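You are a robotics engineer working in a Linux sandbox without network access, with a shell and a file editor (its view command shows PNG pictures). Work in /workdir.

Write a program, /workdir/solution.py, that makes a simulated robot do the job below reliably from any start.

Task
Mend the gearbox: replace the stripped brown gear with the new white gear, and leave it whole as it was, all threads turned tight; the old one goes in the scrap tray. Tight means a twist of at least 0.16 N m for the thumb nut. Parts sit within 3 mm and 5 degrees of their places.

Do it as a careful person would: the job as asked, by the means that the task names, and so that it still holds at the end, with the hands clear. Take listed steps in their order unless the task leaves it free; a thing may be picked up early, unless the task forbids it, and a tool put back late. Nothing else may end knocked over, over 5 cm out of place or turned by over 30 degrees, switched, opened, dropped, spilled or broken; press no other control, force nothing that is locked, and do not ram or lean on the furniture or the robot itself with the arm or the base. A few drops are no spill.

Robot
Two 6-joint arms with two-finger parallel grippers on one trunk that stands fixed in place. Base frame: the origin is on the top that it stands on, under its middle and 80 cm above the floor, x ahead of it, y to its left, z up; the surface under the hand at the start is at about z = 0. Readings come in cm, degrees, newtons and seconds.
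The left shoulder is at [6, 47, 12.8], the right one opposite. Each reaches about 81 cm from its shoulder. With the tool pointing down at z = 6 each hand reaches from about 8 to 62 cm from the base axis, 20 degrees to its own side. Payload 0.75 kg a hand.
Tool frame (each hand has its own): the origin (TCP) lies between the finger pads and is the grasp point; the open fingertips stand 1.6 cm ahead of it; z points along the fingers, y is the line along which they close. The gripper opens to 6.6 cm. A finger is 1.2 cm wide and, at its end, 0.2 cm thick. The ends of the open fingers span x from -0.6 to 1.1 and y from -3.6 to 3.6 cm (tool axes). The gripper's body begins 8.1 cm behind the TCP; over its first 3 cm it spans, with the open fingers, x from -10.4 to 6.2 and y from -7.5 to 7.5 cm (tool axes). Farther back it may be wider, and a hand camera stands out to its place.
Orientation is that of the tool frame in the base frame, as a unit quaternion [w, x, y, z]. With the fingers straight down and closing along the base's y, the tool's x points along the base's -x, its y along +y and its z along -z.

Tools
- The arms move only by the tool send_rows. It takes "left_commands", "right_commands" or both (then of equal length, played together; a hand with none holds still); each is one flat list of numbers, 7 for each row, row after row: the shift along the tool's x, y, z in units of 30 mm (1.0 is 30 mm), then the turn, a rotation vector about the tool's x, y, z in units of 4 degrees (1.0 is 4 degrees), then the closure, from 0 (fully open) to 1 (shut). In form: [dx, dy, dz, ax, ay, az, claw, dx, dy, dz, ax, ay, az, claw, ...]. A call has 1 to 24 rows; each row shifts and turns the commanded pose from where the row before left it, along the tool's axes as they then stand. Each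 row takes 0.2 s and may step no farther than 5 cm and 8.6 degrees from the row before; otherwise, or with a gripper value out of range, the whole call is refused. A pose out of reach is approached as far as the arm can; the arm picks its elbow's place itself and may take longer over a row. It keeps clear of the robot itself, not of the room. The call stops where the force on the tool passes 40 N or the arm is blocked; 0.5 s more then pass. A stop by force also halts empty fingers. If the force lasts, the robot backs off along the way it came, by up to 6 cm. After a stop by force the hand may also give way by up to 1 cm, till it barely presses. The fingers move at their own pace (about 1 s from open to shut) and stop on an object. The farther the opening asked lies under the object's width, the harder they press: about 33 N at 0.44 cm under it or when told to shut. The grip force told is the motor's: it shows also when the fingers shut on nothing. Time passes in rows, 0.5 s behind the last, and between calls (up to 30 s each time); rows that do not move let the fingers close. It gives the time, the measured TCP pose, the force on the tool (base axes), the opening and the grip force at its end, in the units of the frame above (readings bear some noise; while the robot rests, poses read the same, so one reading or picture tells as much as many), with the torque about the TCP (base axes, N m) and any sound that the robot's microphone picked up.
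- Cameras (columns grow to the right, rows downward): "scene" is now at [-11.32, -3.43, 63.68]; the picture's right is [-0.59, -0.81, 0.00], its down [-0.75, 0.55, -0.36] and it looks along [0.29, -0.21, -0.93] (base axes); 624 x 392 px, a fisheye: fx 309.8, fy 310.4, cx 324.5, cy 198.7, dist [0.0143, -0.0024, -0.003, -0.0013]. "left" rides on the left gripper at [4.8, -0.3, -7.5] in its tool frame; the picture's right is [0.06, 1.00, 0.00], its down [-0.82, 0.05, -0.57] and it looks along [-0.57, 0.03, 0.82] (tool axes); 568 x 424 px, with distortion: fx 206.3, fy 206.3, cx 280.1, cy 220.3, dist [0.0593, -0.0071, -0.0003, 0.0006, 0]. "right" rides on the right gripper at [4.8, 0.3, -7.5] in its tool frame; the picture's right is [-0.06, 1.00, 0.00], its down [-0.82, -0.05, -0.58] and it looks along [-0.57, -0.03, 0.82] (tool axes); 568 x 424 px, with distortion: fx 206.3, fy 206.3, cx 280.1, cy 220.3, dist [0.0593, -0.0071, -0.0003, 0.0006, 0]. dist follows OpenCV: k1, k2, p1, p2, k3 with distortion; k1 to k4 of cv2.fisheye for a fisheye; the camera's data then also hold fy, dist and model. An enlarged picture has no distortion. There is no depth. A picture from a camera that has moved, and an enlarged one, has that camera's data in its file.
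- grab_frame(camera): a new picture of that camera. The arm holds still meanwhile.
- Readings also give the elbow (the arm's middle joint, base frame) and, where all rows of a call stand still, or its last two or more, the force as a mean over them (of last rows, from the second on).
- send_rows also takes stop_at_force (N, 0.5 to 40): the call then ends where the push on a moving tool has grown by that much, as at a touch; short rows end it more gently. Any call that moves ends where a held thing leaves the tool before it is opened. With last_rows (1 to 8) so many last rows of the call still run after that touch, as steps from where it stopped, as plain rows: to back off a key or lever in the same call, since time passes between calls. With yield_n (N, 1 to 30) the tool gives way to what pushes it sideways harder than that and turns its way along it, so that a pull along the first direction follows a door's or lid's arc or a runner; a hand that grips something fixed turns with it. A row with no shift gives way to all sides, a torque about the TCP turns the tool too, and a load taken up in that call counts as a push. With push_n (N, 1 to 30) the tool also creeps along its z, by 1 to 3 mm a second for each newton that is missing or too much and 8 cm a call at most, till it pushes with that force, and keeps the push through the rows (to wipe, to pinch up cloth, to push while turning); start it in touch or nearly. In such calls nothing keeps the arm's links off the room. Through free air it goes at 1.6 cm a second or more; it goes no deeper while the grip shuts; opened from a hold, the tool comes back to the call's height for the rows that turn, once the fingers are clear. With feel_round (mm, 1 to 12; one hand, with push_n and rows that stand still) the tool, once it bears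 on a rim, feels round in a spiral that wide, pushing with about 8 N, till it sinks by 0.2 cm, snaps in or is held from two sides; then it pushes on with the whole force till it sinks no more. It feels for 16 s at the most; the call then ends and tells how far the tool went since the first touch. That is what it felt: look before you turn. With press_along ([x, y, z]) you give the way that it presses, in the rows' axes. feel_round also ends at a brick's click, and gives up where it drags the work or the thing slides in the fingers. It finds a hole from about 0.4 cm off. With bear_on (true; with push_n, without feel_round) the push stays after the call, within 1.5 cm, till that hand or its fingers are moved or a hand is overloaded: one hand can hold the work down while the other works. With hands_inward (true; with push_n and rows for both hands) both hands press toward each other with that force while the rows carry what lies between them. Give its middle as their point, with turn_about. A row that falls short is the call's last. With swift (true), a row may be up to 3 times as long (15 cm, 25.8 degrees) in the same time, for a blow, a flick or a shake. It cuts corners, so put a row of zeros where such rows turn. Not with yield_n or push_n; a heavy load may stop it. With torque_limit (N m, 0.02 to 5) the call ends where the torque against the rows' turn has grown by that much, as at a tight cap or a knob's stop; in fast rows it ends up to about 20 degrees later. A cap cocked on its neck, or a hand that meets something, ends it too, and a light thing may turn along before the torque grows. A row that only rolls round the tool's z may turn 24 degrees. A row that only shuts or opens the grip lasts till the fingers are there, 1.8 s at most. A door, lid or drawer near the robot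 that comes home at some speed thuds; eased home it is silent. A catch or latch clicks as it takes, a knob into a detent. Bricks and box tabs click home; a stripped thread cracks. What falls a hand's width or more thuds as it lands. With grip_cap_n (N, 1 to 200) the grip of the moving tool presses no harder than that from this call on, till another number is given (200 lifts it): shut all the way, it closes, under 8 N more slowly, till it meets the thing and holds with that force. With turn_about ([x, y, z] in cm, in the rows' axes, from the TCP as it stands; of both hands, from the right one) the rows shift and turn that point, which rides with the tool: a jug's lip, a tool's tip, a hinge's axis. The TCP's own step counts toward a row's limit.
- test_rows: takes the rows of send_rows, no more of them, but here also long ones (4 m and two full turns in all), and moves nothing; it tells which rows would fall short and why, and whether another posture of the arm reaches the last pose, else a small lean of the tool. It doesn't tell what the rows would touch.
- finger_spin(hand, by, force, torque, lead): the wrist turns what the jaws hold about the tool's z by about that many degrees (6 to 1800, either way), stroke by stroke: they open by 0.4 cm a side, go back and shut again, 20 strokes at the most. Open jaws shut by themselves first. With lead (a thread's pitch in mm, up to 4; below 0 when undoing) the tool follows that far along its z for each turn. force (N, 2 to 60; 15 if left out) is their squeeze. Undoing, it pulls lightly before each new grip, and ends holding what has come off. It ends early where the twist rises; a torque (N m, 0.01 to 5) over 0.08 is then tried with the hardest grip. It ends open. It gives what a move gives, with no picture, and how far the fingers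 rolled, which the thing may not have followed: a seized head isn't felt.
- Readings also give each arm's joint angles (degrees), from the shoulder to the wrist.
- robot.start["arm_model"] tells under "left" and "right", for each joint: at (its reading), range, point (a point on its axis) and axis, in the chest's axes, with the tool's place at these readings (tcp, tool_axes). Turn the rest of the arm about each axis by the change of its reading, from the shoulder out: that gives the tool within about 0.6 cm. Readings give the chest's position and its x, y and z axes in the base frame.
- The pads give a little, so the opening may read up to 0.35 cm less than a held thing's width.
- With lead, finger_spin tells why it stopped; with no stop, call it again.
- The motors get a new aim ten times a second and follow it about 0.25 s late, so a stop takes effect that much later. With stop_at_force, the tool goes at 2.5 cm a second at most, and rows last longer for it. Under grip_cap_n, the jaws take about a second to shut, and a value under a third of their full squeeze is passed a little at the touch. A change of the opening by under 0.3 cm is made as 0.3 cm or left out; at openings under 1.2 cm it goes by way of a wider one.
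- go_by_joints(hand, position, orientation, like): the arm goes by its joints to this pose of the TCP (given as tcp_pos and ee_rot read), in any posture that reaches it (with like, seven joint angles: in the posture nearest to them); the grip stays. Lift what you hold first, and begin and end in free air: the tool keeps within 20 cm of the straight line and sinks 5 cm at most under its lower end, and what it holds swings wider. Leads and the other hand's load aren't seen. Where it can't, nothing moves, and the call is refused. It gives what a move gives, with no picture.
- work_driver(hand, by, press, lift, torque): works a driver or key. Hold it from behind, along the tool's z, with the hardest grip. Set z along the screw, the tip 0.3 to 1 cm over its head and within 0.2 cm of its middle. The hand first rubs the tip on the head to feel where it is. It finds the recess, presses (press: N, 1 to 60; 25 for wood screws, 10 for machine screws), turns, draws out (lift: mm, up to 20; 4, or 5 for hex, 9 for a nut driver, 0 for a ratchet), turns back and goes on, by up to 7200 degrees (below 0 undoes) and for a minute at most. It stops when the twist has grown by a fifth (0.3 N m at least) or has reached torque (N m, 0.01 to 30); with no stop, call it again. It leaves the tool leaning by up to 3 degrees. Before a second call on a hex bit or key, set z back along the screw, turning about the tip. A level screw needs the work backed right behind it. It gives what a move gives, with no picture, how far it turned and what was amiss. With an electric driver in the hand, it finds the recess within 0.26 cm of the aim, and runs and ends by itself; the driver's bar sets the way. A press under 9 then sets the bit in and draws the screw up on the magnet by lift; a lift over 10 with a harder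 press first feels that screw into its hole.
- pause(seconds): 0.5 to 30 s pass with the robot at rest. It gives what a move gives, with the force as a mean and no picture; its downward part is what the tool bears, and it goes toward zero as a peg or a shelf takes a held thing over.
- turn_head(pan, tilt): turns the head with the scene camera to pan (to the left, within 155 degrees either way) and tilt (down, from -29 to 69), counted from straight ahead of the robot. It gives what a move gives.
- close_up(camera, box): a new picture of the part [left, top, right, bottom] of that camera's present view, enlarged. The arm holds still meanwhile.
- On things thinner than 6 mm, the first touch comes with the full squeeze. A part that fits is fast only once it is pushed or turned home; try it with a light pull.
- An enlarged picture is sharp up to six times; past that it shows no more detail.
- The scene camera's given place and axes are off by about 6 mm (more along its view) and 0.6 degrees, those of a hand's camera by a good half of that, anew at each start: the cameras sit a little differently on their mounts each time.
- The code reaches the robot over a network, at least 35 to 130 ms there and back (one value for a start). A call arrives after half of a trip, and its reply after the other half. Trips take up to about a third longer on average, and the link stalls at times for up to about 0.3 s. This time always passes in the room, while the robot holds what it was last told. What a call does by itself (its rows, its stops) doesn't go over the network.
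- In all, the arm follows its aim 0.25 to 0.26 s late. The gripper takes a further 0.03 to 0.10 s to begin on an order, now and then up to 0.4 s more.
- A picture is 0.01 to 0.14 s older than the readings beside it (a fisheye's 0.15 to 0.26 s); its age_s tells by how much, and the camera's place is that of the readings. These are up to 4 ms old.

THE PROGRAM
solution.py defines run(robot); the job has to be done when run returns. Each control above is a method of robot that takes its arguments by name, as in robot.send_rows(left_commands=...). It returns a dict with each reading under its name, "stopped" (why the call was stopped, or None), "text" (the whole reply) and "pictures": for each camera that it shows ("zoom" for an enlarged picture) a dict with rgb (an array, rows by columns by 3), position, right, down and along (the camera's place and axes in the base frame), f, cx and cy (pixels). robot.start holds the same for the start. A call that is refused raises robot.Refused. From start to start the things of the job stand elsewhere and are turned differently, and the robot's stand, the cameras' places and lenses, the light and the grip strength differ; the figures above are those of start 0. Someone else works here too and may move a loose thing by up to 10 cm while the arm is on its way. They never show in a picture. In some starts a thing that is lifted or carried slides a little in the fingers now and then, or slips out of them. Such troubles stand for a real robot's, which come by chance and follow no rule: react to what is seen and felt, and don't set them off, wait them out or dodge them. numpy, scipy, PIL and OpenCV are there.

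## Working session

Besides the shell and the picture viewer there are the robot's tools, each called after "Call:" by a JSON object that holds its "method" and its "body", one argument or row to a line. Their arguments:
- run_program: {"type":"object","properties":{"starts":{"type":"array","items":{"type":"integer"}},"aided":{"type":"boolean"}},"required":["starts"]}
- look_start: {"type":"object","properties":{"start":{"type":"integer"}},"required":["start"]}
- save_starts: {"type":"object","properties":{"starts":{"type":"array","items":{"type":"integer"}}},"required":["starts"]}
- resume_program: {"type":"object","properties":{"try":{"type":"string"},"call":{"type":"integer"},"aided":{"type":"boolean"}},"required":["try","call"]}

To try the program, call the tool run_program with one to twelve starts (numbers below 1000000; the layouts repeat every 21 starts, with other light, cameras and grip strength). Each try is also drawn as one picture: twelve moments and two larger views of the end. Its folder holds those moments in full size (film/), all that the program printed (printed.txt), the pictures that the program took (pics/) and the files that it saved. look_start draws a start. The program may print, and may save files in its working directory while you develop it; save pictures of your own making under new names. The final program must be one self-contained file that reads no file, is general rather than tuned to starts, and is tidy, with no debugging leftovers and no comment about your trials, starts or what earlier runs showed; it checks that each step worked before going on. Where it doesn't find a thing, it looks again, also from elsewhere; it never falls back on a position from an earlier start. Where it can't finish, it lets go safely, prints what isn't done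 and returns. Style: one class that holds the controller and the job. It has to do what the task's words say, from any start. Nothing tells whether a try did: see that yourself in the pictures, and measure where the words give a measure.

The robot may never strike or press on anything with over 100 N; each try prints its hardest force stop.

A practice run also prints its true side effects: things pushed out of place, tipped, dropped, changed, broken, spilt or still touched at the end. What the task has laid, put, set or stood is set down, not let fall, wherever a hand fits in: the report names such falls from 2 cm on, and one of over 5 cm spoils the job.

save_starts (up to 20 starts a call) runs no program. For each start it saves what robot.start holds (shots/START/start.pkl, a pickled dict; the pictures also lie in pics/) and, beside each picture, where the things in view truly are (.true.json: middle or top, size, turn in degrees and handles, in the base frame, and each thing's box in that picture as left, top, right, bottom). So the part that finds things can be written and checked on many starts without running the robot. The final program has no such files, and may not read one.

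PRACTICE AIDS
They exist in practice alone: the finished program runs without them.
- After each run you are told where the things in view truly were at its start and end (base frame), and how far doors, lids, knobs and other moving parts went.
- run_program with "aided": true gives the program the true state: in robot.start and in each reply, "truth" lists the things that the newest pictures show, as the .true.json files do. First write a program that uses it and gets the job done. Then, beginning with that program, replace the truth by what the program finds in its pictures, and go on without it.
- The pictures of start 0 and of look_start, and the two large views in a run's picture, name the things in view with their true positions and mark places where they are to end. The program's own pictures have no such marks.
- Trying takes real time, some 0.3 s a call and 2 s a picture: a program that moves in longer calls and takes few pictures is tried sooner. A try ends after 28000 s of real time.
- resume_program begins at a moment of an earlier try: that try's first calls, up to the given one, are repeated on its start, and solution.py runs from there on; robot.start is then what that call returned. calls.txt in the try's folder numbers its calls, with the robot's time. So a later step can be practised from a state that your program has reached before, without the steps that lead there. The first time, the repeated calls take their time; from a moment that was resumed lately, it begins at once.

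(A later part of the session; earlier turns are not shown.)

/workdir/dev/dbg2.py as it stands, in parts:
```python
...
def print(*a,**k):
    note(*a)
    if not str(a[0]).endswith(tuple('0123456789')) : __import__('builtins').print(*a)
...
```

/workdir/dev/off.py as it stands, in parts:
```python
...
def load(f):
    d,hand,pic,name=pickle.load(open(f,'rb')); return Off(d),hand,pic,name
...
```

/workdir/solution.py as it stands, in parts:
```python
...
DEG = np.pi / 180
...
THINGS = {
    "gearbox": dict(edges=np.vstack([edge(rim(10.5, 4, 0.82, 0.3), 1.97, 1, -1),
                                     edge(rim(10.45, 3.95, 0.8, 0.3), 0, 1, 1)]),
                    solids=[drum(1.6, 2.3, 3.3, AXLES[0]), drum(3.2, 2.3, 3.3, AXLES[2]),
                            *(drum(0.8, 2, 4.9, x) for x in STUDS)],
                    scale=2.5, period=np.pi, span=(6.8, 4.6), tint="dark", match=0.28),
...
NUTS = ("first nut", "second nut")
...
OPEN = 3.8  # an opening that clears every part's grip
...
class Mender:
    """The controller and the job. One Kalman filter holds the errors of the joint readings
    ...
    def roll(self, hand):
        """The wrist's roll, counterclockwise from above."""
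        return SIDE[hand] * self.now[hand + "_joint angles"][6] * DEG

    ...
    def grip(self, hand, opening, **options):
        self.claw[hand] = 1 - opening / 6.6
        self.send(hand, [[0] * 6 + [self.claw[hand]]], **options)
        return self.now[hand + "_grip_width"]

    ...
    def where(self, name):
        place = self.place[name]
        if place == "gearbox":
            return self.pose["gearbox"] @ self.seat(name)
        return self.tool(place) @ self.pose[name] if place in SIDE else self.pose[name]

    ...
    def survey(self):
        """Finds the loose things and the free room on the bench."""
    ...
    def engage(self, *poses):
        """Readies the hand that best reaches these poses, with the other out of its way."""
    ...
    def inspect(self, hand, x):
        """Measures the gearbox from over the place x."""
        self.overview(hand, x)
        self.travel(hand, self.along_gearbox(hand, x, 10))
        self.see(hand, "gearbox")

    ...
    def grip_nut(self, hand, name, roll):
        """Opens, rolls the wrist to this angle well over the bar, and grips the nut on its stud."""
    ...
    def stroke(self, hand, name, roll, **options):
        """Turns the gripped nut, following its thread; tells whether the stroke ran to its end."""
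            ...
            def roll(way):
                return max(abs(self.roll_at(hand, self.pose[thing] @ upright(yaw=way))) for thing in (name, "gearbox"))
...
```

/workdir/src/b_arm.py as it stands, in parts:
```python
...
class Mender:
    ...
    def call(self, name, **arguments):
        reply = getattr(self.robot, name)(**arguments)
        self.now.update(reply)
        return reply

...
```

```bash
cd /workdir && cat dev/e16.py; echo ------; cat dev/e17.py; echo -----; cat dev/dbg2.py | tail -30; cat runs/030_start108/printed.txt; cat src/c_sight.py | sed -n 130,330p
```

```text
def run(robot):
    s=Dev3(robot); guarded(s,s.run)
class Dev4(Dev3):
    done=set()
    def slip(self,hand,tag):
        name=self.held(hand)
        if (name,tag) in self.done: return
        self.done.add((name,tag)); note('INJECT',name,tag,'at',(inv(self.pose['gearbox'])@self.where(name))[:3,3])
        self.call('send_rows',**{hand+'_commands':[0]*6+[1-2.9/6.6]})
        self.call('send_rows',**{hand+'_commands':[0]*6+[1]})
        self.picture(hand); self.tr('nut','bar','gear')
        self.send(hand,[[0]*6+[1]])
    def settle(self,hand,goal,within=.05,tries=8):
        super().settle(hand,goal,within,tries)
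        if within==0.06 and self.held(hand): self.slip(hand,'on')
    def ease(self,hand,goal,*a):
        if self.held(hand)=='brown gear' and np.linalg.norm((self.where('brown gear')-self.pose['tray'])[:2,3])<2: self.slip(hand,'tray')
        r=super().ease(hand,goal,*a)
        if self.held(hand)=='first nut' and 0.4<self.where('first nut')[2,3]<1: self.slip(hand,'slide')
        return r
def run(robot):
    s=Dev4(robot); guarded(s,s.run)
------

def run(robot):
    s=Dev(robot,STATE); s.missed=set()
    def f():
        for name in NUTS:
            hand=s.engage(s.where(name)); s.inspect(hand,THINGS[name]['seat'][0])
            s.grip_nut(hand,name,-100*DEG); T=[]; r0=s.roll(hand)
            for k in range(22):
                s.stroke(hand,name,s.roll(hand)+(2.5 if k<14 else 10)*DEG); T.append('%.0f:%.2f'%((s.roll(hand)-r0)/DEG,s.now[hand+'_wrist_torque'][2]))
            __import__('builtins').print(name,hand,' '.join(T),'.'); s.grip(hand,OPEN)
    guarded(s,f)
STATE='024_start108/state_8.pkl'
-----
        view=view@motion(step); edges=edges_seen(view)
        note('[%d] %-10s n %3d share %.2f surprise %.1f'%(self.ncall,name,len(edges),share,np.sqrt(step@np.linalg.solve(expected,step))),step/np.repeat([1,DEG],3))
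        im=np.ascontiguousarray(pic['rgb'][...,::-1]); im=cv2.resize(im,None,fx=1.5,fy=1.5,interpolation=cv2.INTER_CUBIC)
        for u in (project(pic,carry(view,edges[:,:3]))+.5)*1.5-.5: cv2.circle(im,(int(u[0]*16),int(u[1]*16)),18,(255,0,255),-1,cv2.LINE_AA,4)
        cv2.imwrite('fit_%03d_%s.jpg'%(self.ncall,name.replace(' ','_')),im)
    def ease(self,hand,goal,*a):
        n=self.ncall; r=super().ease(hand,goal,*a); m=self.tool(hand)[:3,3]-goal[:3,3]
        note('[%d] ease'%self.ncall,self.held(hand),'to z %.2f'%goal[2,3],'left',m,'calls',self.ncall-n,'F',self.now[hand+'_force']); return r
    def settle(self,hand,goal,within=.05,tries=8):
        n=self.ncall; super().settle(hand,goal,within,tries); m=self.tool(hand)[:3,3]-goal[:3,3]
        if within<.06 or self.chatty: note('[%d] settle'%self.ncall,m,'yaw %.2f'%(wrap(yaw_of(self.tool(hand))-yaw_of(goal))/DEG),'calls',self.ncall-n)
    def stroke(self,hand,name,roll,**k):
        y=[(t['yaw'],t['centre'][2]) for t in self.now.get('truth',[]) if 'nut' in t['name'] and np.linalg.norm(t['centre'][:2]-self.where(name)[:2,3])<4]
        a=self.roll(hand)/DEG; r=super().stroke(hand,name,roll,**k)
        note('[%d] stroke'%self.ncall,name,'%.0f -> %.0f'%(a,self.roll(hand)/DEG),r,'rise %.2f'%self.rise[name],'tip %.2f'%((inv(self.pose['gearbox'])@self.tool(hand))[2,3]-7.3),'w',self.now[hand+'_grip_width'],'T',self.now[hand+'_wrist_torque'][2],'F',self.now[hand+'_force'],'before',y); return r
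    def tr(self,*names):
        for t in self.now.get('truth',[]):
            if any(n in t['name'] for n in names) and 'centre' in t: note('      truth',t['name'],t['centre'],t.get('yaw'),t.get('tilt'))
    def dump(self): pickle.dump(self.log,open('log.pkl','wb'))
    def attempt(self,step,name):
        note('=====',step.__name__,name); r=super().attempt(step,name); self.keep(step.__name__); return r
    def recover(self):
        self.keep('before recover'); super().recover()
def guarded(s,f):
    try: f()
    except Exception: traceback.print_exc(file=sys.stdout); traceback.print_exc(file=LOG); s.keep('failed')
    finally: s.dump()
class Dev3(Dev):
    def height_on_gearbox(self,name):
        r=super().height_on_gearbox(name); note('HEIGHT',name,'felt %.2f'%r); return r
first nut left 3:-0.25 4:-0.25 7:-0.20 10:-0.27 12:-0.30 14:-0.28 16:-0.34 19:-0.25 21:-0.25 24:-0.22 27:-0.15 29:-0.18 32:-0.17 34:-0.17 45:-0.10 54:-0.11 64:-0.11 75:-0.09 85:-0.05 94:-0.09 104:-0.06 115:-0.03 .
second nut right 1:-0.30 4:-0.24 6:-0.25 9:-0.22 12:-0.21 14:-0.13 17:-0.17 19:-0.14 22:-0.09 24:-0.13 27:-0.06 29:-0.09 32:-0.07 35:-0.08 44:0.01 54:-0.02 63:-0.09 73:-0.08 83:-0.04 92:-0.05 102:-0.02 112:-0.04 .
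        pass

    @staticmethod
    def turns(name, most):
        """The turns at which to try a thing's edges."""
        thing = THINGS[name]
        most = min(most, thing["period"] / 2)
        n = int(most * thing["scale"] * sum(thing["span"]) / 1.2 + 0.5)
        return np.arange(-n, n + 1) * most / (n + 0.5)

    def picture(self, camera, box=None):
        if box is None:
            return self.call("grab_frame", camera=camera)["pictures"][camera]
        return self.call("close_up", camera=camera, box=[int(v) for v in box])["pictures"]["zoom"]

    def box_round(self, camera, points):
        """The part of a camera's picture that shows these points of its frame."""
        pic = self.robot.start["pictures"][camera]
        pixels = project(pic, points).clip(0, pic["rgb"].shape[1::-1])
        return [*pixels.min(0), *pixels.max(0)]

    def look(self, hand, name):
        """Measures a thing with a hand's camera, the small ones enlarged."""
        length, radius = THINGS[name]["span"]
        enough = 0.55 * (1 - THINGS[name].get("broken", 0))
        if length:
            return self.measure(hand, self.picture(hand), name, enough)
        ring = edge(circle(radius + 0.8 + 2 * self.vagueness(hand, name), 1), 1, 0)[:, :3]
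        box = self.box_round(hand, carry(self.view(hand, name)[0], ring))
        in_view = min(box[2] - box[0], box[3] - box[1]) > 20
        return in_view and self.measure(hand, self.picture(hand, box), name, enough)

    def sees(self, hand, name):
        """Measures a thing that may have shifted since it was last seen; tells whether it could."""
        for shift, turn in ((0.04, 0.3), (0.25, 3), (0.6, 8)):
            if self.place[name] == hand:
                self.doubt(name, shift * np.array([1, 0.3, 1]), turn * np.array([0.5, 2, 0.5]), afresh=False)
            else:
                self.doubt(name, [shift, shift, 0], [0, 0, turn / 2], afresh=False)
            if self.look(hand, name):
                return True
        return False

    def see(self, hand, name):
        if not self.sees(hand, name):
            self.vain[name].append(self.where(name)[:2, 3])
            raise RuntimeError(f"the {name} isn't seen where it should be")

    def shots_from_head(self):
        """Enlarged pictures of the bench's two halves, each with its view of the base frame."""
        for hand in SIDE:
            self.park(hand)
        self.call("turn_head", pan=0, tilt=68.5)
        eye = inv(camera_pose(self.picture("scene")))
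        shots = []
        for side in SIDE.values():
            half = grid((BENCH[0], 0, BENCH[2], BENCH[3] + 3), 1).reshape(-1, 2) * [1, side] - [0, 2 * side]
            pic = self.picture("scene", self.box_round("scene", carry(eye, np.pad(half, ((0, 0), (0, 1))))))
            shots.append((pic, inv(camera_pose(pic))))
        return shots

    def shots_from_hand(self, hand):
        """Pictures all round from a hand held high, taken over its fingers."""
        shots = []
        for yaw in np.array([-135, -45, 45, 135]) * DEG:
            self.travel(hand, pointing_down(18, 16 * SIDE[hand], 20, yaw - 70 * DEG * SIDE[hand]))
            pic = self.picture(hand, (90, 0, 480, 230))
            shots.append((pic, inv(self.tool(hand) @ self.pose[hand + " camera"])))
        self.park(hand)
        return shots

    def survey(self):
        """Finds the loose things and the free room on the bench."""
        shots = self.shots_from_head()
        bare = self.tints(shots)["light"].astype(np.uint8)
        self.clearance = cv2.distanceTransform(np.pad(bare[1:-1, 1:-1], 1), cv2.DIST_L2, 5) / 2
        missing = [name for name in THINGS if self.place[name] == "table" and not self.find(name, shots)]
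        for hand in SIDE:
            if missing and not self.held(hand):
                shots = self.shots_from_hand(hand)
                missing = [name for name in missing if not self.find(name, shots)]
        for name in missing:
            if name in self.missed:
                self.place[name] = "gearbox"
            elif name not in self.found:
                raise RuntimeError(f"the {name} isn't found")

    @staticmethod
    def tints(shots):
        """Masks of the bench's plan, two cells to the cm."""
        cells = grid(BENCH, 2)
        shade = np.zeros((*cells.shape[:2], 3), np.float32)
        for pic, view in shots:
            colour, shown = plan(pic, view, cells, 1.0)
            shade[shown] = colour[shown] / np.percentile(colour[shown], 65, axis=0)
        redness = shade[..., 0] / (shade[..., 1:].max(2) + 1e-3)
        return dict(light=shade.min(2) > 0.62, dark=shade.min(2) < 0.62, any=shade.max(2) > 0,
                    red=redness > 1.7, brown=(redness > 1.15) & (redness < 2))

    @staticmethod
    def on_plan(image, points):
        """The values that a plan of the bench has at these points."""
        return sample(image.astype(np.float32), 2 * (points.reshape(-1, points.shape[-2], 2) - BENCH[:2]))

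    def find(self, name, shots):
        """Searches the bench for a thing, rather near where it last lay and rather not where a
        hand has looked for it in vain; tells whether it is there."""
        thing, known = THINGS[name], self.pose[name]
        edges = thing["edges"]
        if name == "gearbox" and self.place["bar"] == "gearbox":
            edges = np.vstack([edges, edge(BAR_SIDES, 5.7, -1)])
        cells, score, turn = search(shots, edges, BENCH, self.turns(name, np.pi), thing["scale"])
        size = int(2 * thing["span"][1]) | 1
        score += 0.4 * (self.on_plan(cv2.blur(self.tints(shots)[thing["tint"]] * 1.0, (size, size)), cells) - 1)
        if name in self.found:
            score -= 0.004 * np.linalg.norm(cells - known[:2, 3], axis=2).clip(0, 15)
        for spot in self.vain[name]:
            score -= 0.08 * (np.linalg.norm(cells - spot, axis=2) < 3)
        score[self.from_robot(cells) < thing["span"][1]] = 0
        for other in NUTS:
            if name in NUTS and other != name:
                score[np.linalg.norm(cells - self.where(other)[:2, 3], axis=2) < 1.5] = 0
        best = np.unravel_index(score.argmax(), score.shape)
        print(f"{name} at {cells[best].round(1)}, match {score[best]:.2f}")
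        if score[best] < thing["match"]:
            return False
        self.pose[name] = upright(*cells[best], 0, yaw_of(known) + wrap(turn[best] - yaw_of(known), thing["period"]))
        self.doubt(name, [1.1, 1.1, 0.02], [0.05, 0.05, 3])
        if name == "gearbox" and name not in self.found:
            self.orient(shots)
        self.found.add(name)
        return True

    def from_robot(self, points):
        """Distance from points of the bench to where the mast and the arms' feet hide it."""
        feet = [np.linalg.norm(points - self.model[hand]["point"][0][:2], axis=-1) - 11 for hand in SIDE]
        return np.min([np.hypot(points[..., 0].clip(0), points[..., 1]) - 4.5, *feet], axis=0)

    def orient(self, shots):
        """Turns the gearbox's frame so that the brass pinion and the brown gear lie at -x."""
        cells = grid((-8, -2.6, 8, 2.6), 4)
        lean = 0
        for pic, view in shots:
            colour, shown = plan(pic, view @ self.pose["gearbox"], cells, TEETH_TOP)
            warmth = np.log(colour[..., 0] / colour[..., 2])
            lean += ((warmth - np.median(warmth) - 0.15).clip(0) * cells[..., 0])[shown].sum()
        if lean > 0:
            self.pose["gearbox"] = self.pose["gearbox"] @ upright(yaw=np.pi)

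    def room(self, points, but=None):
        """Distance from points of the bench to the nearest thing."""
        room = self.on_plan(self.clearance, points).reshape(points.shape[:-1]) if but is None else np.inf
        for name, thing in THINGS.items():
            if self.place[name] == "table" and name != but:
                length, radius = thing["span"]
                x, y = np.moveaxis((points - self.pose[name][:2, 3]) @ self.pose[name][:2, :2], -1, 0)
                room = np.minimum(room, np.hypot((abs(x) - length).clip(0), y) - radius)
        return room

    def free_spot(self, span, near, hands):
        """A bare place for a footprint, near a pose and in easy reach of these hands."""
        length, radius = span
        cells = grid((0, -36, 30, 36), 1)
        cost = np.linalg.norm(cells - near[:2, 3], axis=2) + 6 * (14 - np.linalg.norm(cells, axis=2)).clip(0)
        for hand in hands:
            reach = np.linalg.norm(cells - self.model[hand]["point"][0][:2], axis=2)
            cost += (reach - 46).clip(0) + 100 * (reach - REACH).clip(0) + 20 * (22 - reach).clip(0)
        options = []
        for yaw in np.arange(0, 180 if length else 1, 15) * DEG:
            points = [cells + t * np.array([np.cos(yaw), np.sin(yaw)]) for t in np.linspace(-length, length, 13)]
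            gap = np.min([self.room(p) for p in points], axis=0) - radius
            crowding = 200 * (1 - gap).clip(0) + 8 * (2.5 - gap).clip(0) + 8 * (5 - self.room(cells)).clip(0)
            shared = 2 * (8 - np.min([abs(p[..., 1]) for p in points], axis=0)).clip(0) if len(hands) == 1 else 0
            total = cost + crowding + shared
            best = np.unravel_index(total.argmin(), total.shape)
            options.append((total[best], *cells[best], yaw))
        _, x, y, yaw = min(options)
        return upright(x, y, 0, yaw)

    def easiest(self, hand, poses, target):
        """Of these tool poses over a target, the one that best suits the wrist, keeps the
        fingers off other things, and turns the hand's long side away from the mast."""
        def cost(pose):
            x, y = pose[:2, 3]
            roll = abs(self.roll_at(hand, pose))
            fingers = self.room(carry(pose, [[PAD, 2.8, 0], [PAD, -2.8, 0]])[:, :2], target).min()
            mast = max(0, 14 - np.hypot(x, y)) * abs(wrap(yaw_of(pose) - np.arctan2(y, x))) ** 2
            return roll + 100 * (roll > ROLL) + 2 * max(0, 2.5 - fingers) + mast
        return min(poses, key=cost)
```

Call:
{"method": "save_starts", "body": {
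  "starts": [240,242,243]
}}

```text
shots/240: start.pkl, pics/000_scene.true.json, pics/000_right.true.json, pics/000_left.true.json
shots/242: start.pkl, pics/000_scene.true.json, pics/000_right.true.json, pics/000_left.true.json
shots/243: start.pkl, pics/000_scene.true.json, pics/000_right.true.json, pics/000_left.true.json
```

```bash
cd /workdir && for s in 240 242 243; do tail -1 runs/032_start$s/calls.txt; done; cat > dev/probe.py <<'EOF'


def run(robot):
    import pickle
    resumed = dict(robot.start)
    robot.start.clear()
    robot.start.update(pickle.load(open('/workdir/shots/%d/start.pkl' % START, 'rb')))
    s = Mender(robot)
    s.now.update({k: v for k, v in resumed.items() if k != 'pictures'})
    s.place.update({'white gear': 'gearbox', 'brown gear': 'tray'})
    s.survey()
    for name in NUTS:
        hand = s.engage(s.where(name)); s.inspect(hand, THINGS[name]['seat'][0])
        s.grip_nut(hand, name, -100 * DEG); T = []; r0 = s.roll(hand)
        for k in range(22):
            s.stroke(hand, name, s.roll(hand) + (2.5 if k < 14 else 10) * DEG)
            T.append('%.0f:%.2f' % ((s.roll(hand) - r0) / DEG, s.now[hand + '_wrist_torque'][2]))
        print(name, s.where(name)[:2, 3].round(1), hand, ' '.join(T), '.'); s.grip(hand, OPEN)
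EOF
cat > mkprobe.sh <<'EOF'
#!/bin/sh
cd /workdir; (cat final_v5.py dev/probe.py; echo "START = $1") > solution.py; python3 -m py_compile solution.py
EOF
chmod +x mkprobe.sh; ./mkprobe.sh 242; tail -3 solution.py
```

```text
525 765.0 s send_rows
517 728.5 s send_rows
518 733.6 s send_rows
            T.append('%.0f:%.2f' % ((s.roll(hand) - r0) / DEG, s.now[hand + '_wrist_torque'][2]))
        print(name, s.where(name)[:2, 3].round(1), hand, ' '.join(T), '.'); s.grip(hand, OPEN)
START = 242
```

Call:
{"method": "resume_program", "body": {
  "try": "032_start242",
  "call": 517
}}

```text
start 242: the program ran to its end; ended at 805 s after 85 calls; force stops 0; side effects: none; picture: runs/034_start242/film.png
truly, at the start (base frame, cm): gearbox base middle [16.1, -14.5, 3.4], turned -93.0 degrees; brass pinion middle [16.4, -9.1, 3.5], turned -93.0 degrees; white gear middle [8.0, 7.1, 1.2], turned -105.0 degrees; black output wheel middle [15.9, -18.3, 3.5], turned -93.0 degrees; bearing bar middle [16.1, -14.5, 5.3], turned -93.0 degrees; thumb nut middle [16.5, -5.7, 6.4], turned -93.0 degrees; thumb nut middle [15.7, -23.3, 6.4], turned -93.0 degrees; stripped brown gear middle [16.2, -12.9, 3.5], turned -85.0 degrees; scrap tray top [0.0, -21.0, 0.4], turned -90.0 degrees; spray bottle trigger middle [38.7, -49.1, 22.5], turned to -0.0 degrees (shut 0.0, open 20.0); dowel pin middle [41.6, 39.1, 2.9], turned -90.0 degrees; dowel pin middle [36.4, 39.1, 2.9], turned -90.0 degrees; dowel pin middle [41.6, 33.9, 2.9], turned -90.0 degrees; dowel pin middle [36.4, 33.9, 2.9], turned -90.0 degrees; pin stand middle [39.0, 36.5, 0.9], turned -90.0 degrees; steel parts dish middle [39.0, -29.0, 2.1], turned -90.0 degrees
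truly, at the end (base frame, cm): gearbox base middle [16.0, -14.5, 3.4], turned -93.0 degrees; brass pinion middle [16.2, -9.1, 3.5], turned -93.0 degrees; white gear middle [16.0, -12.9, 3.5], turned -86.0 degrees; black output wheel middle [15.8, -18.3, 3.5], turned -93.0 degrees; bearing bar middle [15.9, -14.6, 5.3], turned -93.0 degrees; thumb nut middle [16.4, -5.7, 6.4], turned 123.0 degrees; thumb nut middle [15.5, -23.3, 6.4], turned -23.0 degrees; stripped brown gear middle [-0.8, -21.3, 1.6], turned -72.0 degrees; scrap tray top [0.0, -21.0, 0.4], turned -90.0 degrees; scrap tray middle [0.0, -21.0, 1.3], turned -90.0 degrees; dowel pin middle [36.4, 33.9, 2.9], turned -90.0 degrees; dowel pin middle [36.4, 39.1, 2.9], turned -90.0 degrees; steel parts dish middle [39.0, -29.0, 2.1], turned -90.0 degrees; pin stand middle [39.0, 36.5, 0.9], turned -90.0 degrees; dowel pin middle [41.6, 33.9, 2.9], turned -90.0 degrees; dowel pin middle [41.6, 39.1, 2.9], turned -90.0 degrees
truly, parts that move: spray bottle trigger turns from 0 (shut) to 20 (open) degrees: -0 at the start, -0 to -0 on the way, -0 at the end; bench scale tare button slides from 0 (shut) to 2 (open) mm: -0 at the start, -0 to -0 on the way, -0 at the end
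first nut [16.1 -5.8] right 2:-0.23 4:-0.30 7:-0.29 9:-0.33 11:-0.22 14:-0.20 16:-0.24 19:-0.22 21:-0.20 24:-0.19 26:-0.18 28:-0.15 31:-0.12 34:-0.09 44:-0.13 53:-0.14 63:-0.12 73:-0.13 83:-0.11 93:-0.10 103:-0.08 113:-0.03 .
second nut [ 15.4 -23.2] right 2:-0.27 5:-0.23 7:-0.26 9:-0.27 12:-0.21 14:-0.19 17:-0.20 19:-0.18 21:-0.18 24:-0.12 27:-0.12 30:-0.11 32:-0.15 34:-0.13 44:-0.06 54:-0.13 64:-0.09 74:-0.14 84:-0.12 94:-0.06 104:-0.06 114:-0.11 .
```

```bash
cd /workdir && cp final_v5.py solution.py && ls runs | awk -F_ '{print $1}' | uniq -c | paste - - - - - - ; grep -h "stroke" runs/024_start108/dev.txt | tail -60 | cut -c1-170
```

```text
      1 003	      1 004	      4 005	      5 006	      1 007	      1 008
      1 009	      1 010	      1 011	      1 012	      1 013	      4 014
      1 015	      1 016	      1 017	      6 018	      1 019	      6 020
     10 021	     12 022	     10 023	      4 024	     12 025	      1 026
      4 027	      3 028	     12 029	      1 030	      1 031	     12 032
      1 034					
[29] stroke first nut -163 -> 163 True rise 0.09 tip 0.41 w 2.23 T -0.04 F [1.5, -1.7, 1.0] before [(-71.0, 6.4)]
[39] stroke first nut -162 -> 163 True rise 0.18 tip 0.47 w 2.23 T -0.04 F [0.9, -1.3, 1.2] before [(-105.0, 6.4)]
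[48] stroke first nut -163 -> 163 True rise 0.27 tip 0.59 w 2.23 T -0.04 F [2.5, -3.0, 2.8] before [(-138.0, 6.5)]
[57] stroke first nut -163 -> 163 True rise 0.36 tip 0.72 w 2.26 T -0.06 F [2.7, -7.3, -0.8] before [(-170.0, 6.6)]
[66] stroke first nut -163 -> 163 True rise 0.45 tip 0.63 w 2.29 T -0.07 F [2.6, -2.5, -1.7] before [(157.0, 6.7)]
[76] stroke first nut -164 -> 164 True rise 0.54 tip 0.97 w 2.29 T -0.04 F [0.3, -1.1, 1.2] before [(124.0, 6.8)]
[83] stroke first nut -164 -> 164 True rise 0.60 tip 0.96 w 2.29 T -0.05 F [1.1, -1.7, 2.7] before [(91.0, 6.9)]
[119] stroke second nut -163 -> 163 True rise 0.09 tip 0.50 w 2.26 T -0.07 F [1.5, 5.1, -0.1] before [(-71.0, 6.4)]
[128] stroke second nut -164 -> 163 True rise 0.18 tip 0.43 w 2.23 T -0.06 F [2.4, 6.5, -1.6] before [(-106.0, 6.4)]
[136] stroke second nut -163 -> 163 True rise 0.27 tip 0.48 w 2.23 T -0.1 F [1.4, 5.8, -0.2] before [(-140.0, 6.5)]
[147] stroke second nut -163 -> 163 True rise 0.36 tip 0.57 w 2.23 T -0.06 F [1.2, 4.1, -0.9] before [(-172.0, 6.6)]
[155] stroke second nut -164 -> 163 True rise 0.45 tip 0.78 w 2.23 T -0.06 F [3.5, 7.4, -1.0] before [(155.0, 6.7)]
[165] stroke second nut -163 -> 163 True rise 0.54 tip 0.98 w 2.26 T -0.1 F [1.7, 3.3, 0.9] before [(124.0, 6.8)]
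[176] stroke second nut -163 -> 164 True rise 0.60 tip 0.88 w 2.26 T -0.04 F [0.4, 3.4, 0.0] before [(91.0, 6.9)]
[353] stroke first nut 164 -> -164 True rise 0.51 tip 0.81 w 2.23 T 0.07 F [2.1, -7.1, -0.2] before [(-103.0, 7.0)]
[363] stroke first nut 163 -> -164 True rise 0.42 tip 0.79 w 2.23 T 0.05 F [-0.3, -3.9, 1.0] before [(-71.0, 6.9)]
[372] stroke first nut 162 -> -163 True rise 0.33 tip 0.65 w 2.26 T 0.04 F [1.5, -6.5, 0.9] before [(-39.0, 6.8)]
[383] stroke first nut 163 -> -163 True rise 0.24 tip 0.53 w 2.26 T 0.07 F [1.8, -5.7, -0.3] before [(-7.0, 6.7)]
[391] stroke first nut 164 -> -163 True rise 0.15 tip 0.44 w 2.26 T 0.06 F [-0.7, -3.2, 0.2] before [(24.0, 6.6)]
[400] stroke first nut 163 -> -163 True rise 0.06 tip 0.33 w 2.29 T 0.1 F [2.2, -4.1, -0.1] before [(57.0, 6.5)]
[409] stroke first nut 164 -> -62 False rise 0.00 tip 0.32 w 2.29 T -0.21 F [0.5, -1.5, -0.5] before [(90.0, 6.4)]
[418] stroke first nut 163 -> 159 True rise 0.00 tip 0.31 w 2.23 T 0.27 F [-0.3, -1.7, -0.3] before [(-135.0, 6.3)]
[419] stroke first nut 159 -> 155 True rise 0.00 tip 0.31 w 2.23 T 0.34 F [0.9, -1.1, -5.1] before [(-139.0, 6.3)]
[420] stroke first nut 155 -> 153 True rise 0.00 tip 0.31 w 2.23 T 0.32 F [2.0, -4.2, -1.8] before [(-142.0, 6.3)]
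[421] stroke first nut 153 -> 151 True rise 0.00 tip 0.31 w 2.23 T 0.39 F [-0.1, -0.9, -6.4] before [(-144.0, 6.3)]
[462] stroke second nut 164 -> -163 True rise 0.51 tip 0.78 w 2.23 T 0.05 F [1.0, 3.5, -0.1] before [(-57.0, 7.0)]
[471] stroke second nut 163 -> -164 True rise 0.42 tip 0.76 w 2.23 T 0.1 F [3.2, 7.9, 0.7] before [(-22.0, 6.9)]
[481] stroke second nut 163 -> -164 True rise 0.33 tip 0.73 w 2.23 T 0.08 F [0.2, 1.6, 1.5] before [(11.0, 6.8)]
[491] stroke second nut 163 -> -163 True rise 0.24 tip 0.61 w 2.23 T 0.06 F [2.3, 4.0, 0.2] before [(43.0, 6.7)]
[501] stroke second nut 164 -> -164 True rise 0.15 tip 0.50 w 2.23 T 0.03 F [2.9, 6.2, 0.4] before [(74.0, 6.6)]
[510] stroke second nut 164 -> -163 True rise 0.05 tip 0.43 w 2.23 T 0.1 F [2.3, 5.8, 0.0] before [(104.0, 6.5)]
[522] stroke second nut 164 -> -47 False rise 0.00 tip 0.33 w 2.26 T -0.26 F [0.4, 2.1, 2.1] before [(136.0, 6.4)]
[531] stroke second nut 163 -> 159 True rise 0.00 tip 0.40 w 2.26 T 0.31 F [1.7, 4.8, 2.5] before [(-75.0, 6.3)]
[532] stroke second nut 159 -> 156 True rise 0.00 tip 0.40 w 2.26 T 0.32 F [0.4, -1.8, 6.6] before [(-79.0, 6.3)]
[533] stroke second nut 156 -> 154 True rise 0.00 tip 0.40 w 2.26 T 0.35 F [-1.5, -6.1, 2.1] before [(-82.0, 6.3)]
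[534] stroke second nut 154 -> 152 True rise 0.00 tip 0.40 w 2.26 T 0.36 F [-0.8, -8.7, 4.0] before [(-84.0, 6.3)]
```

```bash
cd /workdir && grep -il "crack\|strip" runs/*/printed.txt runs/*/dev.txt 2>/dev/null | head; grep -ih "crack" runs/*/printed.txt runs/*/dev.txt 2>/dev/null | head; cat dev/e14.py; ls runs/024_start108 | head -20; ls runs/026* runs/028* | head -20
```

```text
runs/010_start0/printed.txt
runs/011_start0/printed.txt
runs/012_start7/printed.txt
runs/014_start0/printed.txt
runs/014_start9/printed.txt
runs/018_start0/dev.txt
runs/018_start12/dev.txt
runs/018_start2/dev.txt
runs/018_start3/dev.txt
runs/018_start4/dev.txt

def run(robot):
    s=Dev3(robot); guarded(s,s.run)
calls.txt
dev.txt
f_008.pkl
film
film.png
fit_012_fingers.jpg
fit_013_fingers.jpg
fit_017_gearbox.jpg
fit_020_gearbox.jpg
fit_025_gearbox.jpg
fit_034_gearbox.jpg
fit_044_gearbox.jpg
fit_053_gearbox.jpg
fit_062_gearbox.jpg
fit_072_gearbox.jpg
fit_080_gearbox.jpg
fit_095_first_nut.jpg
fit_101_fingers.jpg
fit_102_fingers.jpg
fit_106_gearbox.jpg
runs/026_start210:
calls.txt
film
film.png
printed.txt
solution.py

runs/028_start210:
calls.txt
dev.txt
f_008.pkl
f_239.pkl
f_312.pkl
f_371.pkl
film
film.png
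fit_012_fingers.jpg
fit_013_fingers.jpg
fit_017_gearbox.jpg
fit_020_gearbox.jpg
```

```bash
cd /workdir && cat > dev/probe.py <<'EOF'


def run(robot):
    import pickle
    resumed = dict(robot.start)
    robot.start.clear()
    robot.start.update(pickle.load(open('/workdir/shots/%d/start.pkl' % START, 'rb')))
    s = Mender(robot)
    s.now.update({k: v for k, v in resumed.items() if k != 'pictures'})
    s.place.update({'white gear': 'gearbox', 'brown gear': 'tray'})
    s.survey()
    def truth(name):
        t = s.now.get('truth', [])
        nut = [x['yaw'] for x in t if 'nut' in x['name'] and np.linalg.norm(x['centre'][:2] - s.where(name)[:2, 3]) < 4]
        box = [x['yaw'] for x in t if 'gearbox' in x['name']]
        return '%s/%s' % (nut[0] if nut else '?', box[0] if box else '?')
    def mean_twist(hand):
        first = s.now[hand + '_wrist_torque'][2]
        more = [s.call('pause', seconds=0.5)[hand + '_wrist_torque'][2] for _ in range(4)]
        return '%.2f~%.2f' % (first, np.mean(more))
    for name in NUTS[::-1]:
        hand = s.engage(s.where(name)); s.inspect(hand, THINGS[name]['seat'][0])
        s.grip_nut(hand, name, 0); r0 = s.roll(hand)
        for label, steps in (('undo', [3] * 14 + [10] * 4), ('do', [-10] * 3 + [-4] * 22)):
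            T = []
            for step in steps:
                s.stroke(hand, name, s.roll(hand) + step * DEG)
                text = s.now['text']; t = truth(name)
                T.append('%.0f[%s]%s' % ((s.roll(hand) - r0) / DEG, t, mean_twist(hand)))
                if 'crack' in text:
                    T.append('CRACK'); break
            print(name, hand, label, ' '.join(T), '.')
        s.grip(hand, OPEN)
EOF
./mkprobe.sh 242
```

```text
(no output)
```

Call:
{"method": "resume_program", "body": {
  "try": "032_start242",
  "call": 517,
  "aided": true
}}

```text
start 242: the program ran to its end; ended at 1196 s after 470 calls; force stops 0; side effects: none; picture: runs/035_start242/film.png
truly, at the start (base frame, cm): gearbox base middle [16.1, -14.5, 3.4], turned -93.0 degrees; brass pinion middle [16.4, -9.1, 3.5], turned -93.0 degrees; white gear middle [8.0, 7.1, 1.2], turned -105.0 degrees; black output wheel middle [15.9, -18.3, 3.5], turned -93.0 degrees; bearing bar middle [16.1, -14.5, 5.3], turned -93.0 degrees; thumb nut middle [16.5, -5.7, 6.4], turned -93.0 degrees; thumb nut middle [15.7, -23.3, 6.4], turned -93.0 degrees; stripped brown gear middle [16.2, -12.9, 3.5], turned -85.0 degrees; scrap tray top [0.0, -21.0, 0.4], turned -90.0 degrees; spray bottle trigger middle [38.7, -49.1, 22.5], turned to -0.0 degrees (shut 0.0, open 20.0); dowel pin middle [41.6, 39.1, 2.9], turned -90.0 degrees; dowel pin middle [36.4, 39.1, 2.9], turned -90.0 degrees; dowel pin middle [41.6, 33.9, 2.9], turned -90.0 degrees; dowel pin middle [36.4, 33.9, 2.9], turned -90.0 degrees; pin stand middle [39.0, 36.5, 0.9], turned -90.0 degrees; steel parts dish middle [39.0, -29.0, 2.1], turned -90.0 degrees
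truly, at the end (base frame, cm): gearbox base middle [16.1, -14.5, 3.4], turned -93.0 degrees; brass pinion middle [16.4, -9.1, 3.5], turned -93.0 degrees; white gear middle [16.2, -12.9, 3.5], turned -85.0 degrees; black output wheel middle [15.9, -18.3, 3.5], turned -93.0 degrees; bearing bar middle [16.1, -14.5, 5.3], turned -93.0 degrees; thumb nut middle [16.6, -5.7, 6.3], turned 11.0 degrees; thumb nut middle [15.7, -23.3, 6.3], turned -145.0 degrees; stripped brown gear middle [-0.8, -21.3, 1.6], turned -72.0 degrees; scrap tray top [0.0, -21.0, 0.4], turned -90.0 degrees; dowel pin middle [36.4, 33.9, 2.9], turned -90.0 degrees; dowel pin middle [36.4, 39.1, 2.9], turned -90.0 degrees; scrap tray middle [0.0, -21.0, 1.3], turned -90.0 degrees; usb stick middle [34.5, 9.5, 0.4], turned -87.0 degrees; pin stand middle [39.0, 36.5, 0.9], turned -90.0 degrees; dowel pin middle [41.6, 33.9, 2.9], turned -90.0 degrees; dowel pin middle [41.6, 39.1, 2.9], turned -90.0 degrees
truly, parts that move: spray bottle trigger turns from 0 (shut) to 20 (open) degrees: -0 at the start, -0 to -0 on the way, -0 at the end; bench scale tare button slides from 0 (shut) to 2 (open) mm: -0 at the start, -0 to -0 on the way, -0 at the end
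second nut right undo 3[-135.0/-93.0]-0.28~-0.05 5[-133.0/-93.0]-0.31~-0.14 8[-130.0/-93.0]-0.26~-0.13 11[-127.0/-93.0]-0.28~-0.14 14[-124.0/-93.0]-0.23~-0.07 18[-121.0/-93.0]-0.18~-0.11 20[-118.0/-93.0]-0.23~-0.12 23[-115.0/-93.0]-0.13~-0.08 27[-111.0/-93.0]-0.12~-0.08 30[-108.0/-93.0]-0.07~-0.06 32[-106.0/-93.0]-0.15~-0.11 35[-103.0/-93.0]-0.09~-0.06 38[-100.0/-93.0]-0.07~-0.09 42[-96.0/-93.0]-0.05~-0.05 51[-87.0/-93.0]-0.09~-0.09 62[-76.0/-93.0]-0.04~-0.00 71[-67.0/-93.0]-0.06~-0.07 81[-57.0/-93.0]-0.08~-0.08 .
second nut right do 72[-65.0/-93.0]0.14~0.10 62[-75.0/-93.0]0.11~0.08 52[-85.0/-93.0]0.03~0.04 48[-89.0/-93.0]0.14~0.11 44[-93.0/-93.0]0.08~0.05 40[-97.0/-93.0]0.10~0.07 37[-100.0/-93.0]0.08~0.06 32[-105.0/-93.0]0.08~0.09 28[-109.0/-93.0]0.10~0.07 25[-112.0/-93.0]0.16~0.11 20[-116.0/-93.0]0.17~0.07 16[-120.0/-93.0]0.16~0.07 12[-122.0/-93.0]0.20~0.05 9[-122.0/-93.0]0.21~0.10 5[-125.0/-93.0]0.19~0.05 1[-128.0/-93.0]0.28~0.14 -3[-130.0/-93.0]0.23~0.16 -7[-133.0/-93.0]0.29~0.11 -11[-137.0/-93.0]0.30~0.19 -14[-139.0/-93.0]0.39~0.23 -19[-142.0/-93.0]0.42~0.18 -22[-143.0/-93.0]0.40~0.24 -26[-144.0/-93.0]0.36~0.22 -30[-144.0/-93.0]0.38~0.21 -34[-145.0/-93.0]0.35~0.20 .
first nut right undo 2[27.0/-93.0]-0.29~-0.15 5[31.0/-93.0]-0.20~-0.09 8[34.0/-93.0]-0.20~-0.11 11[37.0/-93.0]-0.20~-0.13 15[41.0/-93.0]-0.14~-0.08 17[44.0/-93.0]-0.19~-0.08 21[48.0/-93.0]-0.10~-0.05 23[50.0/-93.0]-0.13~-0.11 26[53.0/-93.0]-0.14~-0.09 29[57.0/-93.0]-0.03~-0.03 32[60.0/-92.0]-0.08~-0.07 35[63.0/-92.0]-0.06~-0.06 38[67.0/-92.0]-0.07~-0.06 41[70.0/-92.0]-0.09~-0.06 51[80.0/-92.0]-0.10~-0.09 60[90.0/-92.0]-0.08~-0.07 71[101.0/-92.0]-0.06~0.01 80[110.0/-92.0]-0.05~-0.07 .
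first nut right do 71[101.0/-92.0]0.09~0.08 61[92.0/-92.0]0.09~0.11 51[82.0/-92.0]0.07~0.02 47[78.0/-92.0]0.08~0.05 44[74.0/-92.0]0.12~0.11 40[70.0/-92.0]0.06~0.08 36[67.0/-92.0]0.09~0.09 32[63.0/-92.0]0.08~0.04 28[59.0/-93.0]0.10~0.10 24[55.0/-93.0]0.14~0.07 20[51.0/-93.0]0.14~0.10 16[47.0/-93.0]0.16~0.14 13[44.0/-93.0]0.19~0.12 9[40.0/-93.0]0.22~0.11 4[36.0/-93.0]0.19~0.09 0[32.0/-93.0]0.27~0.16 -3[28.0/-93.0]0.30~0.16 -7[25.0/-93.0]0.36~0.19 -12[21.0/-93.0]0.37~0.17 -15[18.0/-93.0]0.44~0.21 -20[15.0/-93.0]0.49~0.20 -23[14.0/-93.0]0.49~0.25 -27[13.0/-93.0]0.46~0.24 -31[12.0/-93.0]0.40~0.19 -34[12.0/-93.0]0.31~0.20 .
```

```bash
cd /workdir && cp final_v5.py solution.py && cmp solution.py runs/032_start243/solution.py && echo restored && ls runs/032_start243/pics | tr '\n' ' ' && awk '$1>=205 && $1<=300' runs/032_start243/calls.txt | paste - - - - && cat dev/mont.py
```

```text
restored
000_left.json 000_left.png 000_right.json 000_right.png 000_scene.json 000_scene.png 006_scene.json 006_scene.png 007_zoom.json 007_zoom.png 008_zoom.json 008_zoom.png 013_left.json 013_left.png 014_zoom.json 014_zoom.png 019_left.json 019_left.png 022_left.json 022_left.png 027_left.json 027_left.png 039_left.json 039_left.png 048_left.json 048_left.png 058_left.json 058_left.png 068_left.json 068_left.png 078_left.json 078_left.png 087_left.json 087_left.png 104_zoom.json 104_zoom.png 110_left.json 110_left.png 114_left.json 114_left.png 126_left.json 126_left.png 138_left.json 138_left.png 148_left.json 148_left.png 159_left.json 159_left.png 170_left.json 170_left.png 179_left.json 179_left.png 195_zoom.json 195_zoom.png 201_left.json 201_left.png 217_left.json 217_left.png 222_left.json 222_left.png 223_left.json 223_left.png 237_zoom.json 237_zoom.png 243_right.json 243_right.png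 244_zoom.json 244_zoom.png 249_zoom.json 249_zoom.png 251_zoom.json 251_zoom.png 264_scene.json 264_scene.png 265_zoom.json 265_zoom.png 266_zoom.json 266_zoom.png 270_zoom.json 270_zoom.png 272_zoom.json 272_zoom.png 280_right.json 280_right.png 289_zoom.json 289_zoom.png 294_left.json 294_left.png 297_zoom.json 297_zoom.png 300_zoom.json 300_zoom.png 310_left.json 310_left.png 312_left.json 312_left.png 313_zoom.json 313_zoom.png 329_left.json 329_left.png 331_left.json 331_left.png 339_left.json 339_left.png 341_left.json 341_left.png 342_left.json 342_left.png 356_zoom.json 356_zoom.png 359_zoom.json 359_zoom.png 367_left.json 367_left.png 369_left.json 369_left.png 370_zoom.json 370_zoom.png 383_left.json 383_left.png 387_left.json 387_left.png 394_left.json 394_left.png 404_left.json 404_left.png 413_left.json 413_left.png 424_left.json 424_left.png 432_left.json 432_left.png 444_left.json 444_left.png 452_left.json 452_left.png 465_zoom.json 465_zoom.png 467_zoom.json 467_zoom.png 473_left.json 473_left.png 475_left.json 475_left.png 476_zoom.json 476_zoom.png 486_left.json 486_left.png 490_left.json 490_left.png 499_left.json 499_left.png 509_left.json 509_left.png 518_left.json 518_left.png 527_left.json 527_left.png 536_left.json 536_left.png 546_left.json 546_left.png 557_left.json 557_left.png 205 296.1 s send_rows	206 296.8 s send_rows	207 298.2 s send_rows	208 299.6 s send_rows
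209 299.6 s grab_frame	210 299.7 s close_up	211 300.9 s send_rows	212 302.1 s send_rows
213 305.9 s send_rows	214 305.9 s close_up	215 308.0 s send_rows	216 308.0 s close_up
217 309.4 s send_rows	218 310.1 s send_rows	219 310.9 s send_rows	220 311.7 s send_rows
221 313.1 s send_rows	222 313.9 s send_rows	223 314.6 s send_rows	224 315.4 s send_rows
225 317.0 s send_rows	226 321.0 s send_rows	227 322.1 s turn_head	228 322.1 s grab_frame
229 322.1 s close_up	230 322.2 s close_up	231 335.7 s send_rows	232 339.9 s send_rows
233 340.0 s close_up	234 342.0 s send_rows	235 342.0 s close_up	236 343.6 s send_rows
237 344.9 s send_rows	238 345.9 s send_rows	239 346.9 s send_rows	240 348.0 s send_rows
241 349.8 s send_rows	242 352.0 s send_rows	243 352.0 s grab_frame	244 354.5 s send_rows
245 355.9 s send_rows	246 357.9 s send_rows	247 359.5 s send_rows	248 360.8 s send_rows
249 361.7 s send_rows	250 363.1 s send_rows	251 363.1 s close_up	252 364.8 s send_rows
253 368.1 s send_rows	254 368.8 s send_rows	255 372.6 s send_rows	256 372.7 s grab_frame
257 373.5 s send_rows	258 375.9 s send_rows	259 375.9 s close_up	260 377.6 s send_rows
261 377.6 s close_up	262 378.7 s send_rows	263 379.4 s send_rows	264 381.1 s send_rows
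265 381.9 s send_rows	266 382.7 s send_rows	267 383.7 s send_rows	268 384.6 s send_rows
269 386.4 s send_rows	270 389.2 s send_rows	271 389.2 s grab_frame	272 391.9 s send_rows
273 392.0 s grab_frame	274 392.1 s close_up	275 393.0 s send_rows	276 394.0 s send_rows
277 394.9 s send_rows	278 395.9 s send_rows	279 396.9 s send_rows	280 399.7 s send_rows
281 403.9 s send_rows	282 405.1 s send_rows	283 406.1 s send_rows	284 406.9 s send_rows
285 407.6 s send_rows	286 409.0 s send_rows	287 410.9 s send_rows	288 411.7 s send_rows
289 411.8 s grab_frame	290 413.2 s send_rows	291 413.3 s grab_frame	292 414.8 s send_rows
293 416.4 s send_rows	294 417.4 s send_rows	295 418.6 s send_rows	296 420.3 s send_rows
297 422.3 s send_rows	298 422.3 s grab_frame	299 424.8 s send_rows	300 424.8 s grab_frame
import sys
from PIL import Image, ImageDraw
out=sys.argv[1]; cols=int(sys.argv[2]); sz=int(sys.argv[3]); fs=sys.argv[4:]
ims=[Image.open(f).convert('RGB') for f in fs]
ims=[im.resize((sz,int(im.height*sz/im.width)),Image.LANCZOS) for im in ims]
rows=[ims[i:i+cols] for i in range(0,len(ims),cols)]
W=Image.new('RGB',(cols*sz,sum(max(i.height for i in r) for r in rows)))
y=0;k=0
for r in rows:
    for j,im in enumerate(r):
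        ImageDraw.Draw(im).text((3,3),fs[k].split('/')[-1],fill=(255,0,255)); k+=1
        W.paste(im,(j*sz,y))
    y+=max(i.height for i in r)
W.save(out)
```

View /workdir/runs/032_start243/film/07_322s.png

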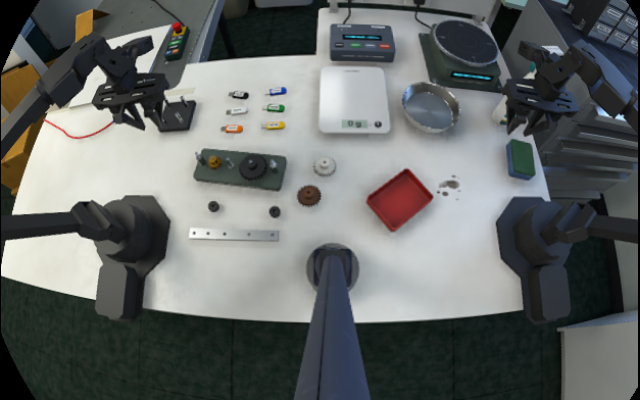

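```bash
cd /workdir/runs/032_start243/pics && python3 /workdir/dev/mont.py /tmp/m243.png 3 420 237_zoom.png 249_zoom.png 251_zoom.png 265_zoom.png 270_zoom.png 272_zoom.png && awk '$1>=195 && $1<=226' ../calls.txt | paste - - - -
```

```text
195 280.6 s send_rows	196 281.6 s send_rows	197 283.9 s send_rows	198 285.2 s send_rows
199 287.0 s send_rows	200 288.4 s send_rows	201 289.3 s send_rows	202 290.7 s send_rows
203 290.7 s close_up	204 292.7 s send_rows	205 296.1 s send_rows	206 296.8 s send_rows
207 298.2 s send_rows	208 299.6 s send_rows	209 299.6 s grab_frame	210 299.7 s close_up
211 300.9 s send_rows	212 302.1 s send_rows	213 305.9 s send_rows	214 305.9 s close_up
215 308.0 s send_rows	216 308.0 s close_up	217 309.4 s send_rows	218 310.1 s send_rows
219 310.9 s send_rows	220 311.7 s send_rows	221 313.1 s send_rows	222 313.9 s send_rows
223 314.6 s send_rows	224 315.4 s send_rows	225 317.0 s send_rows	226 321.0 s send_rows
```

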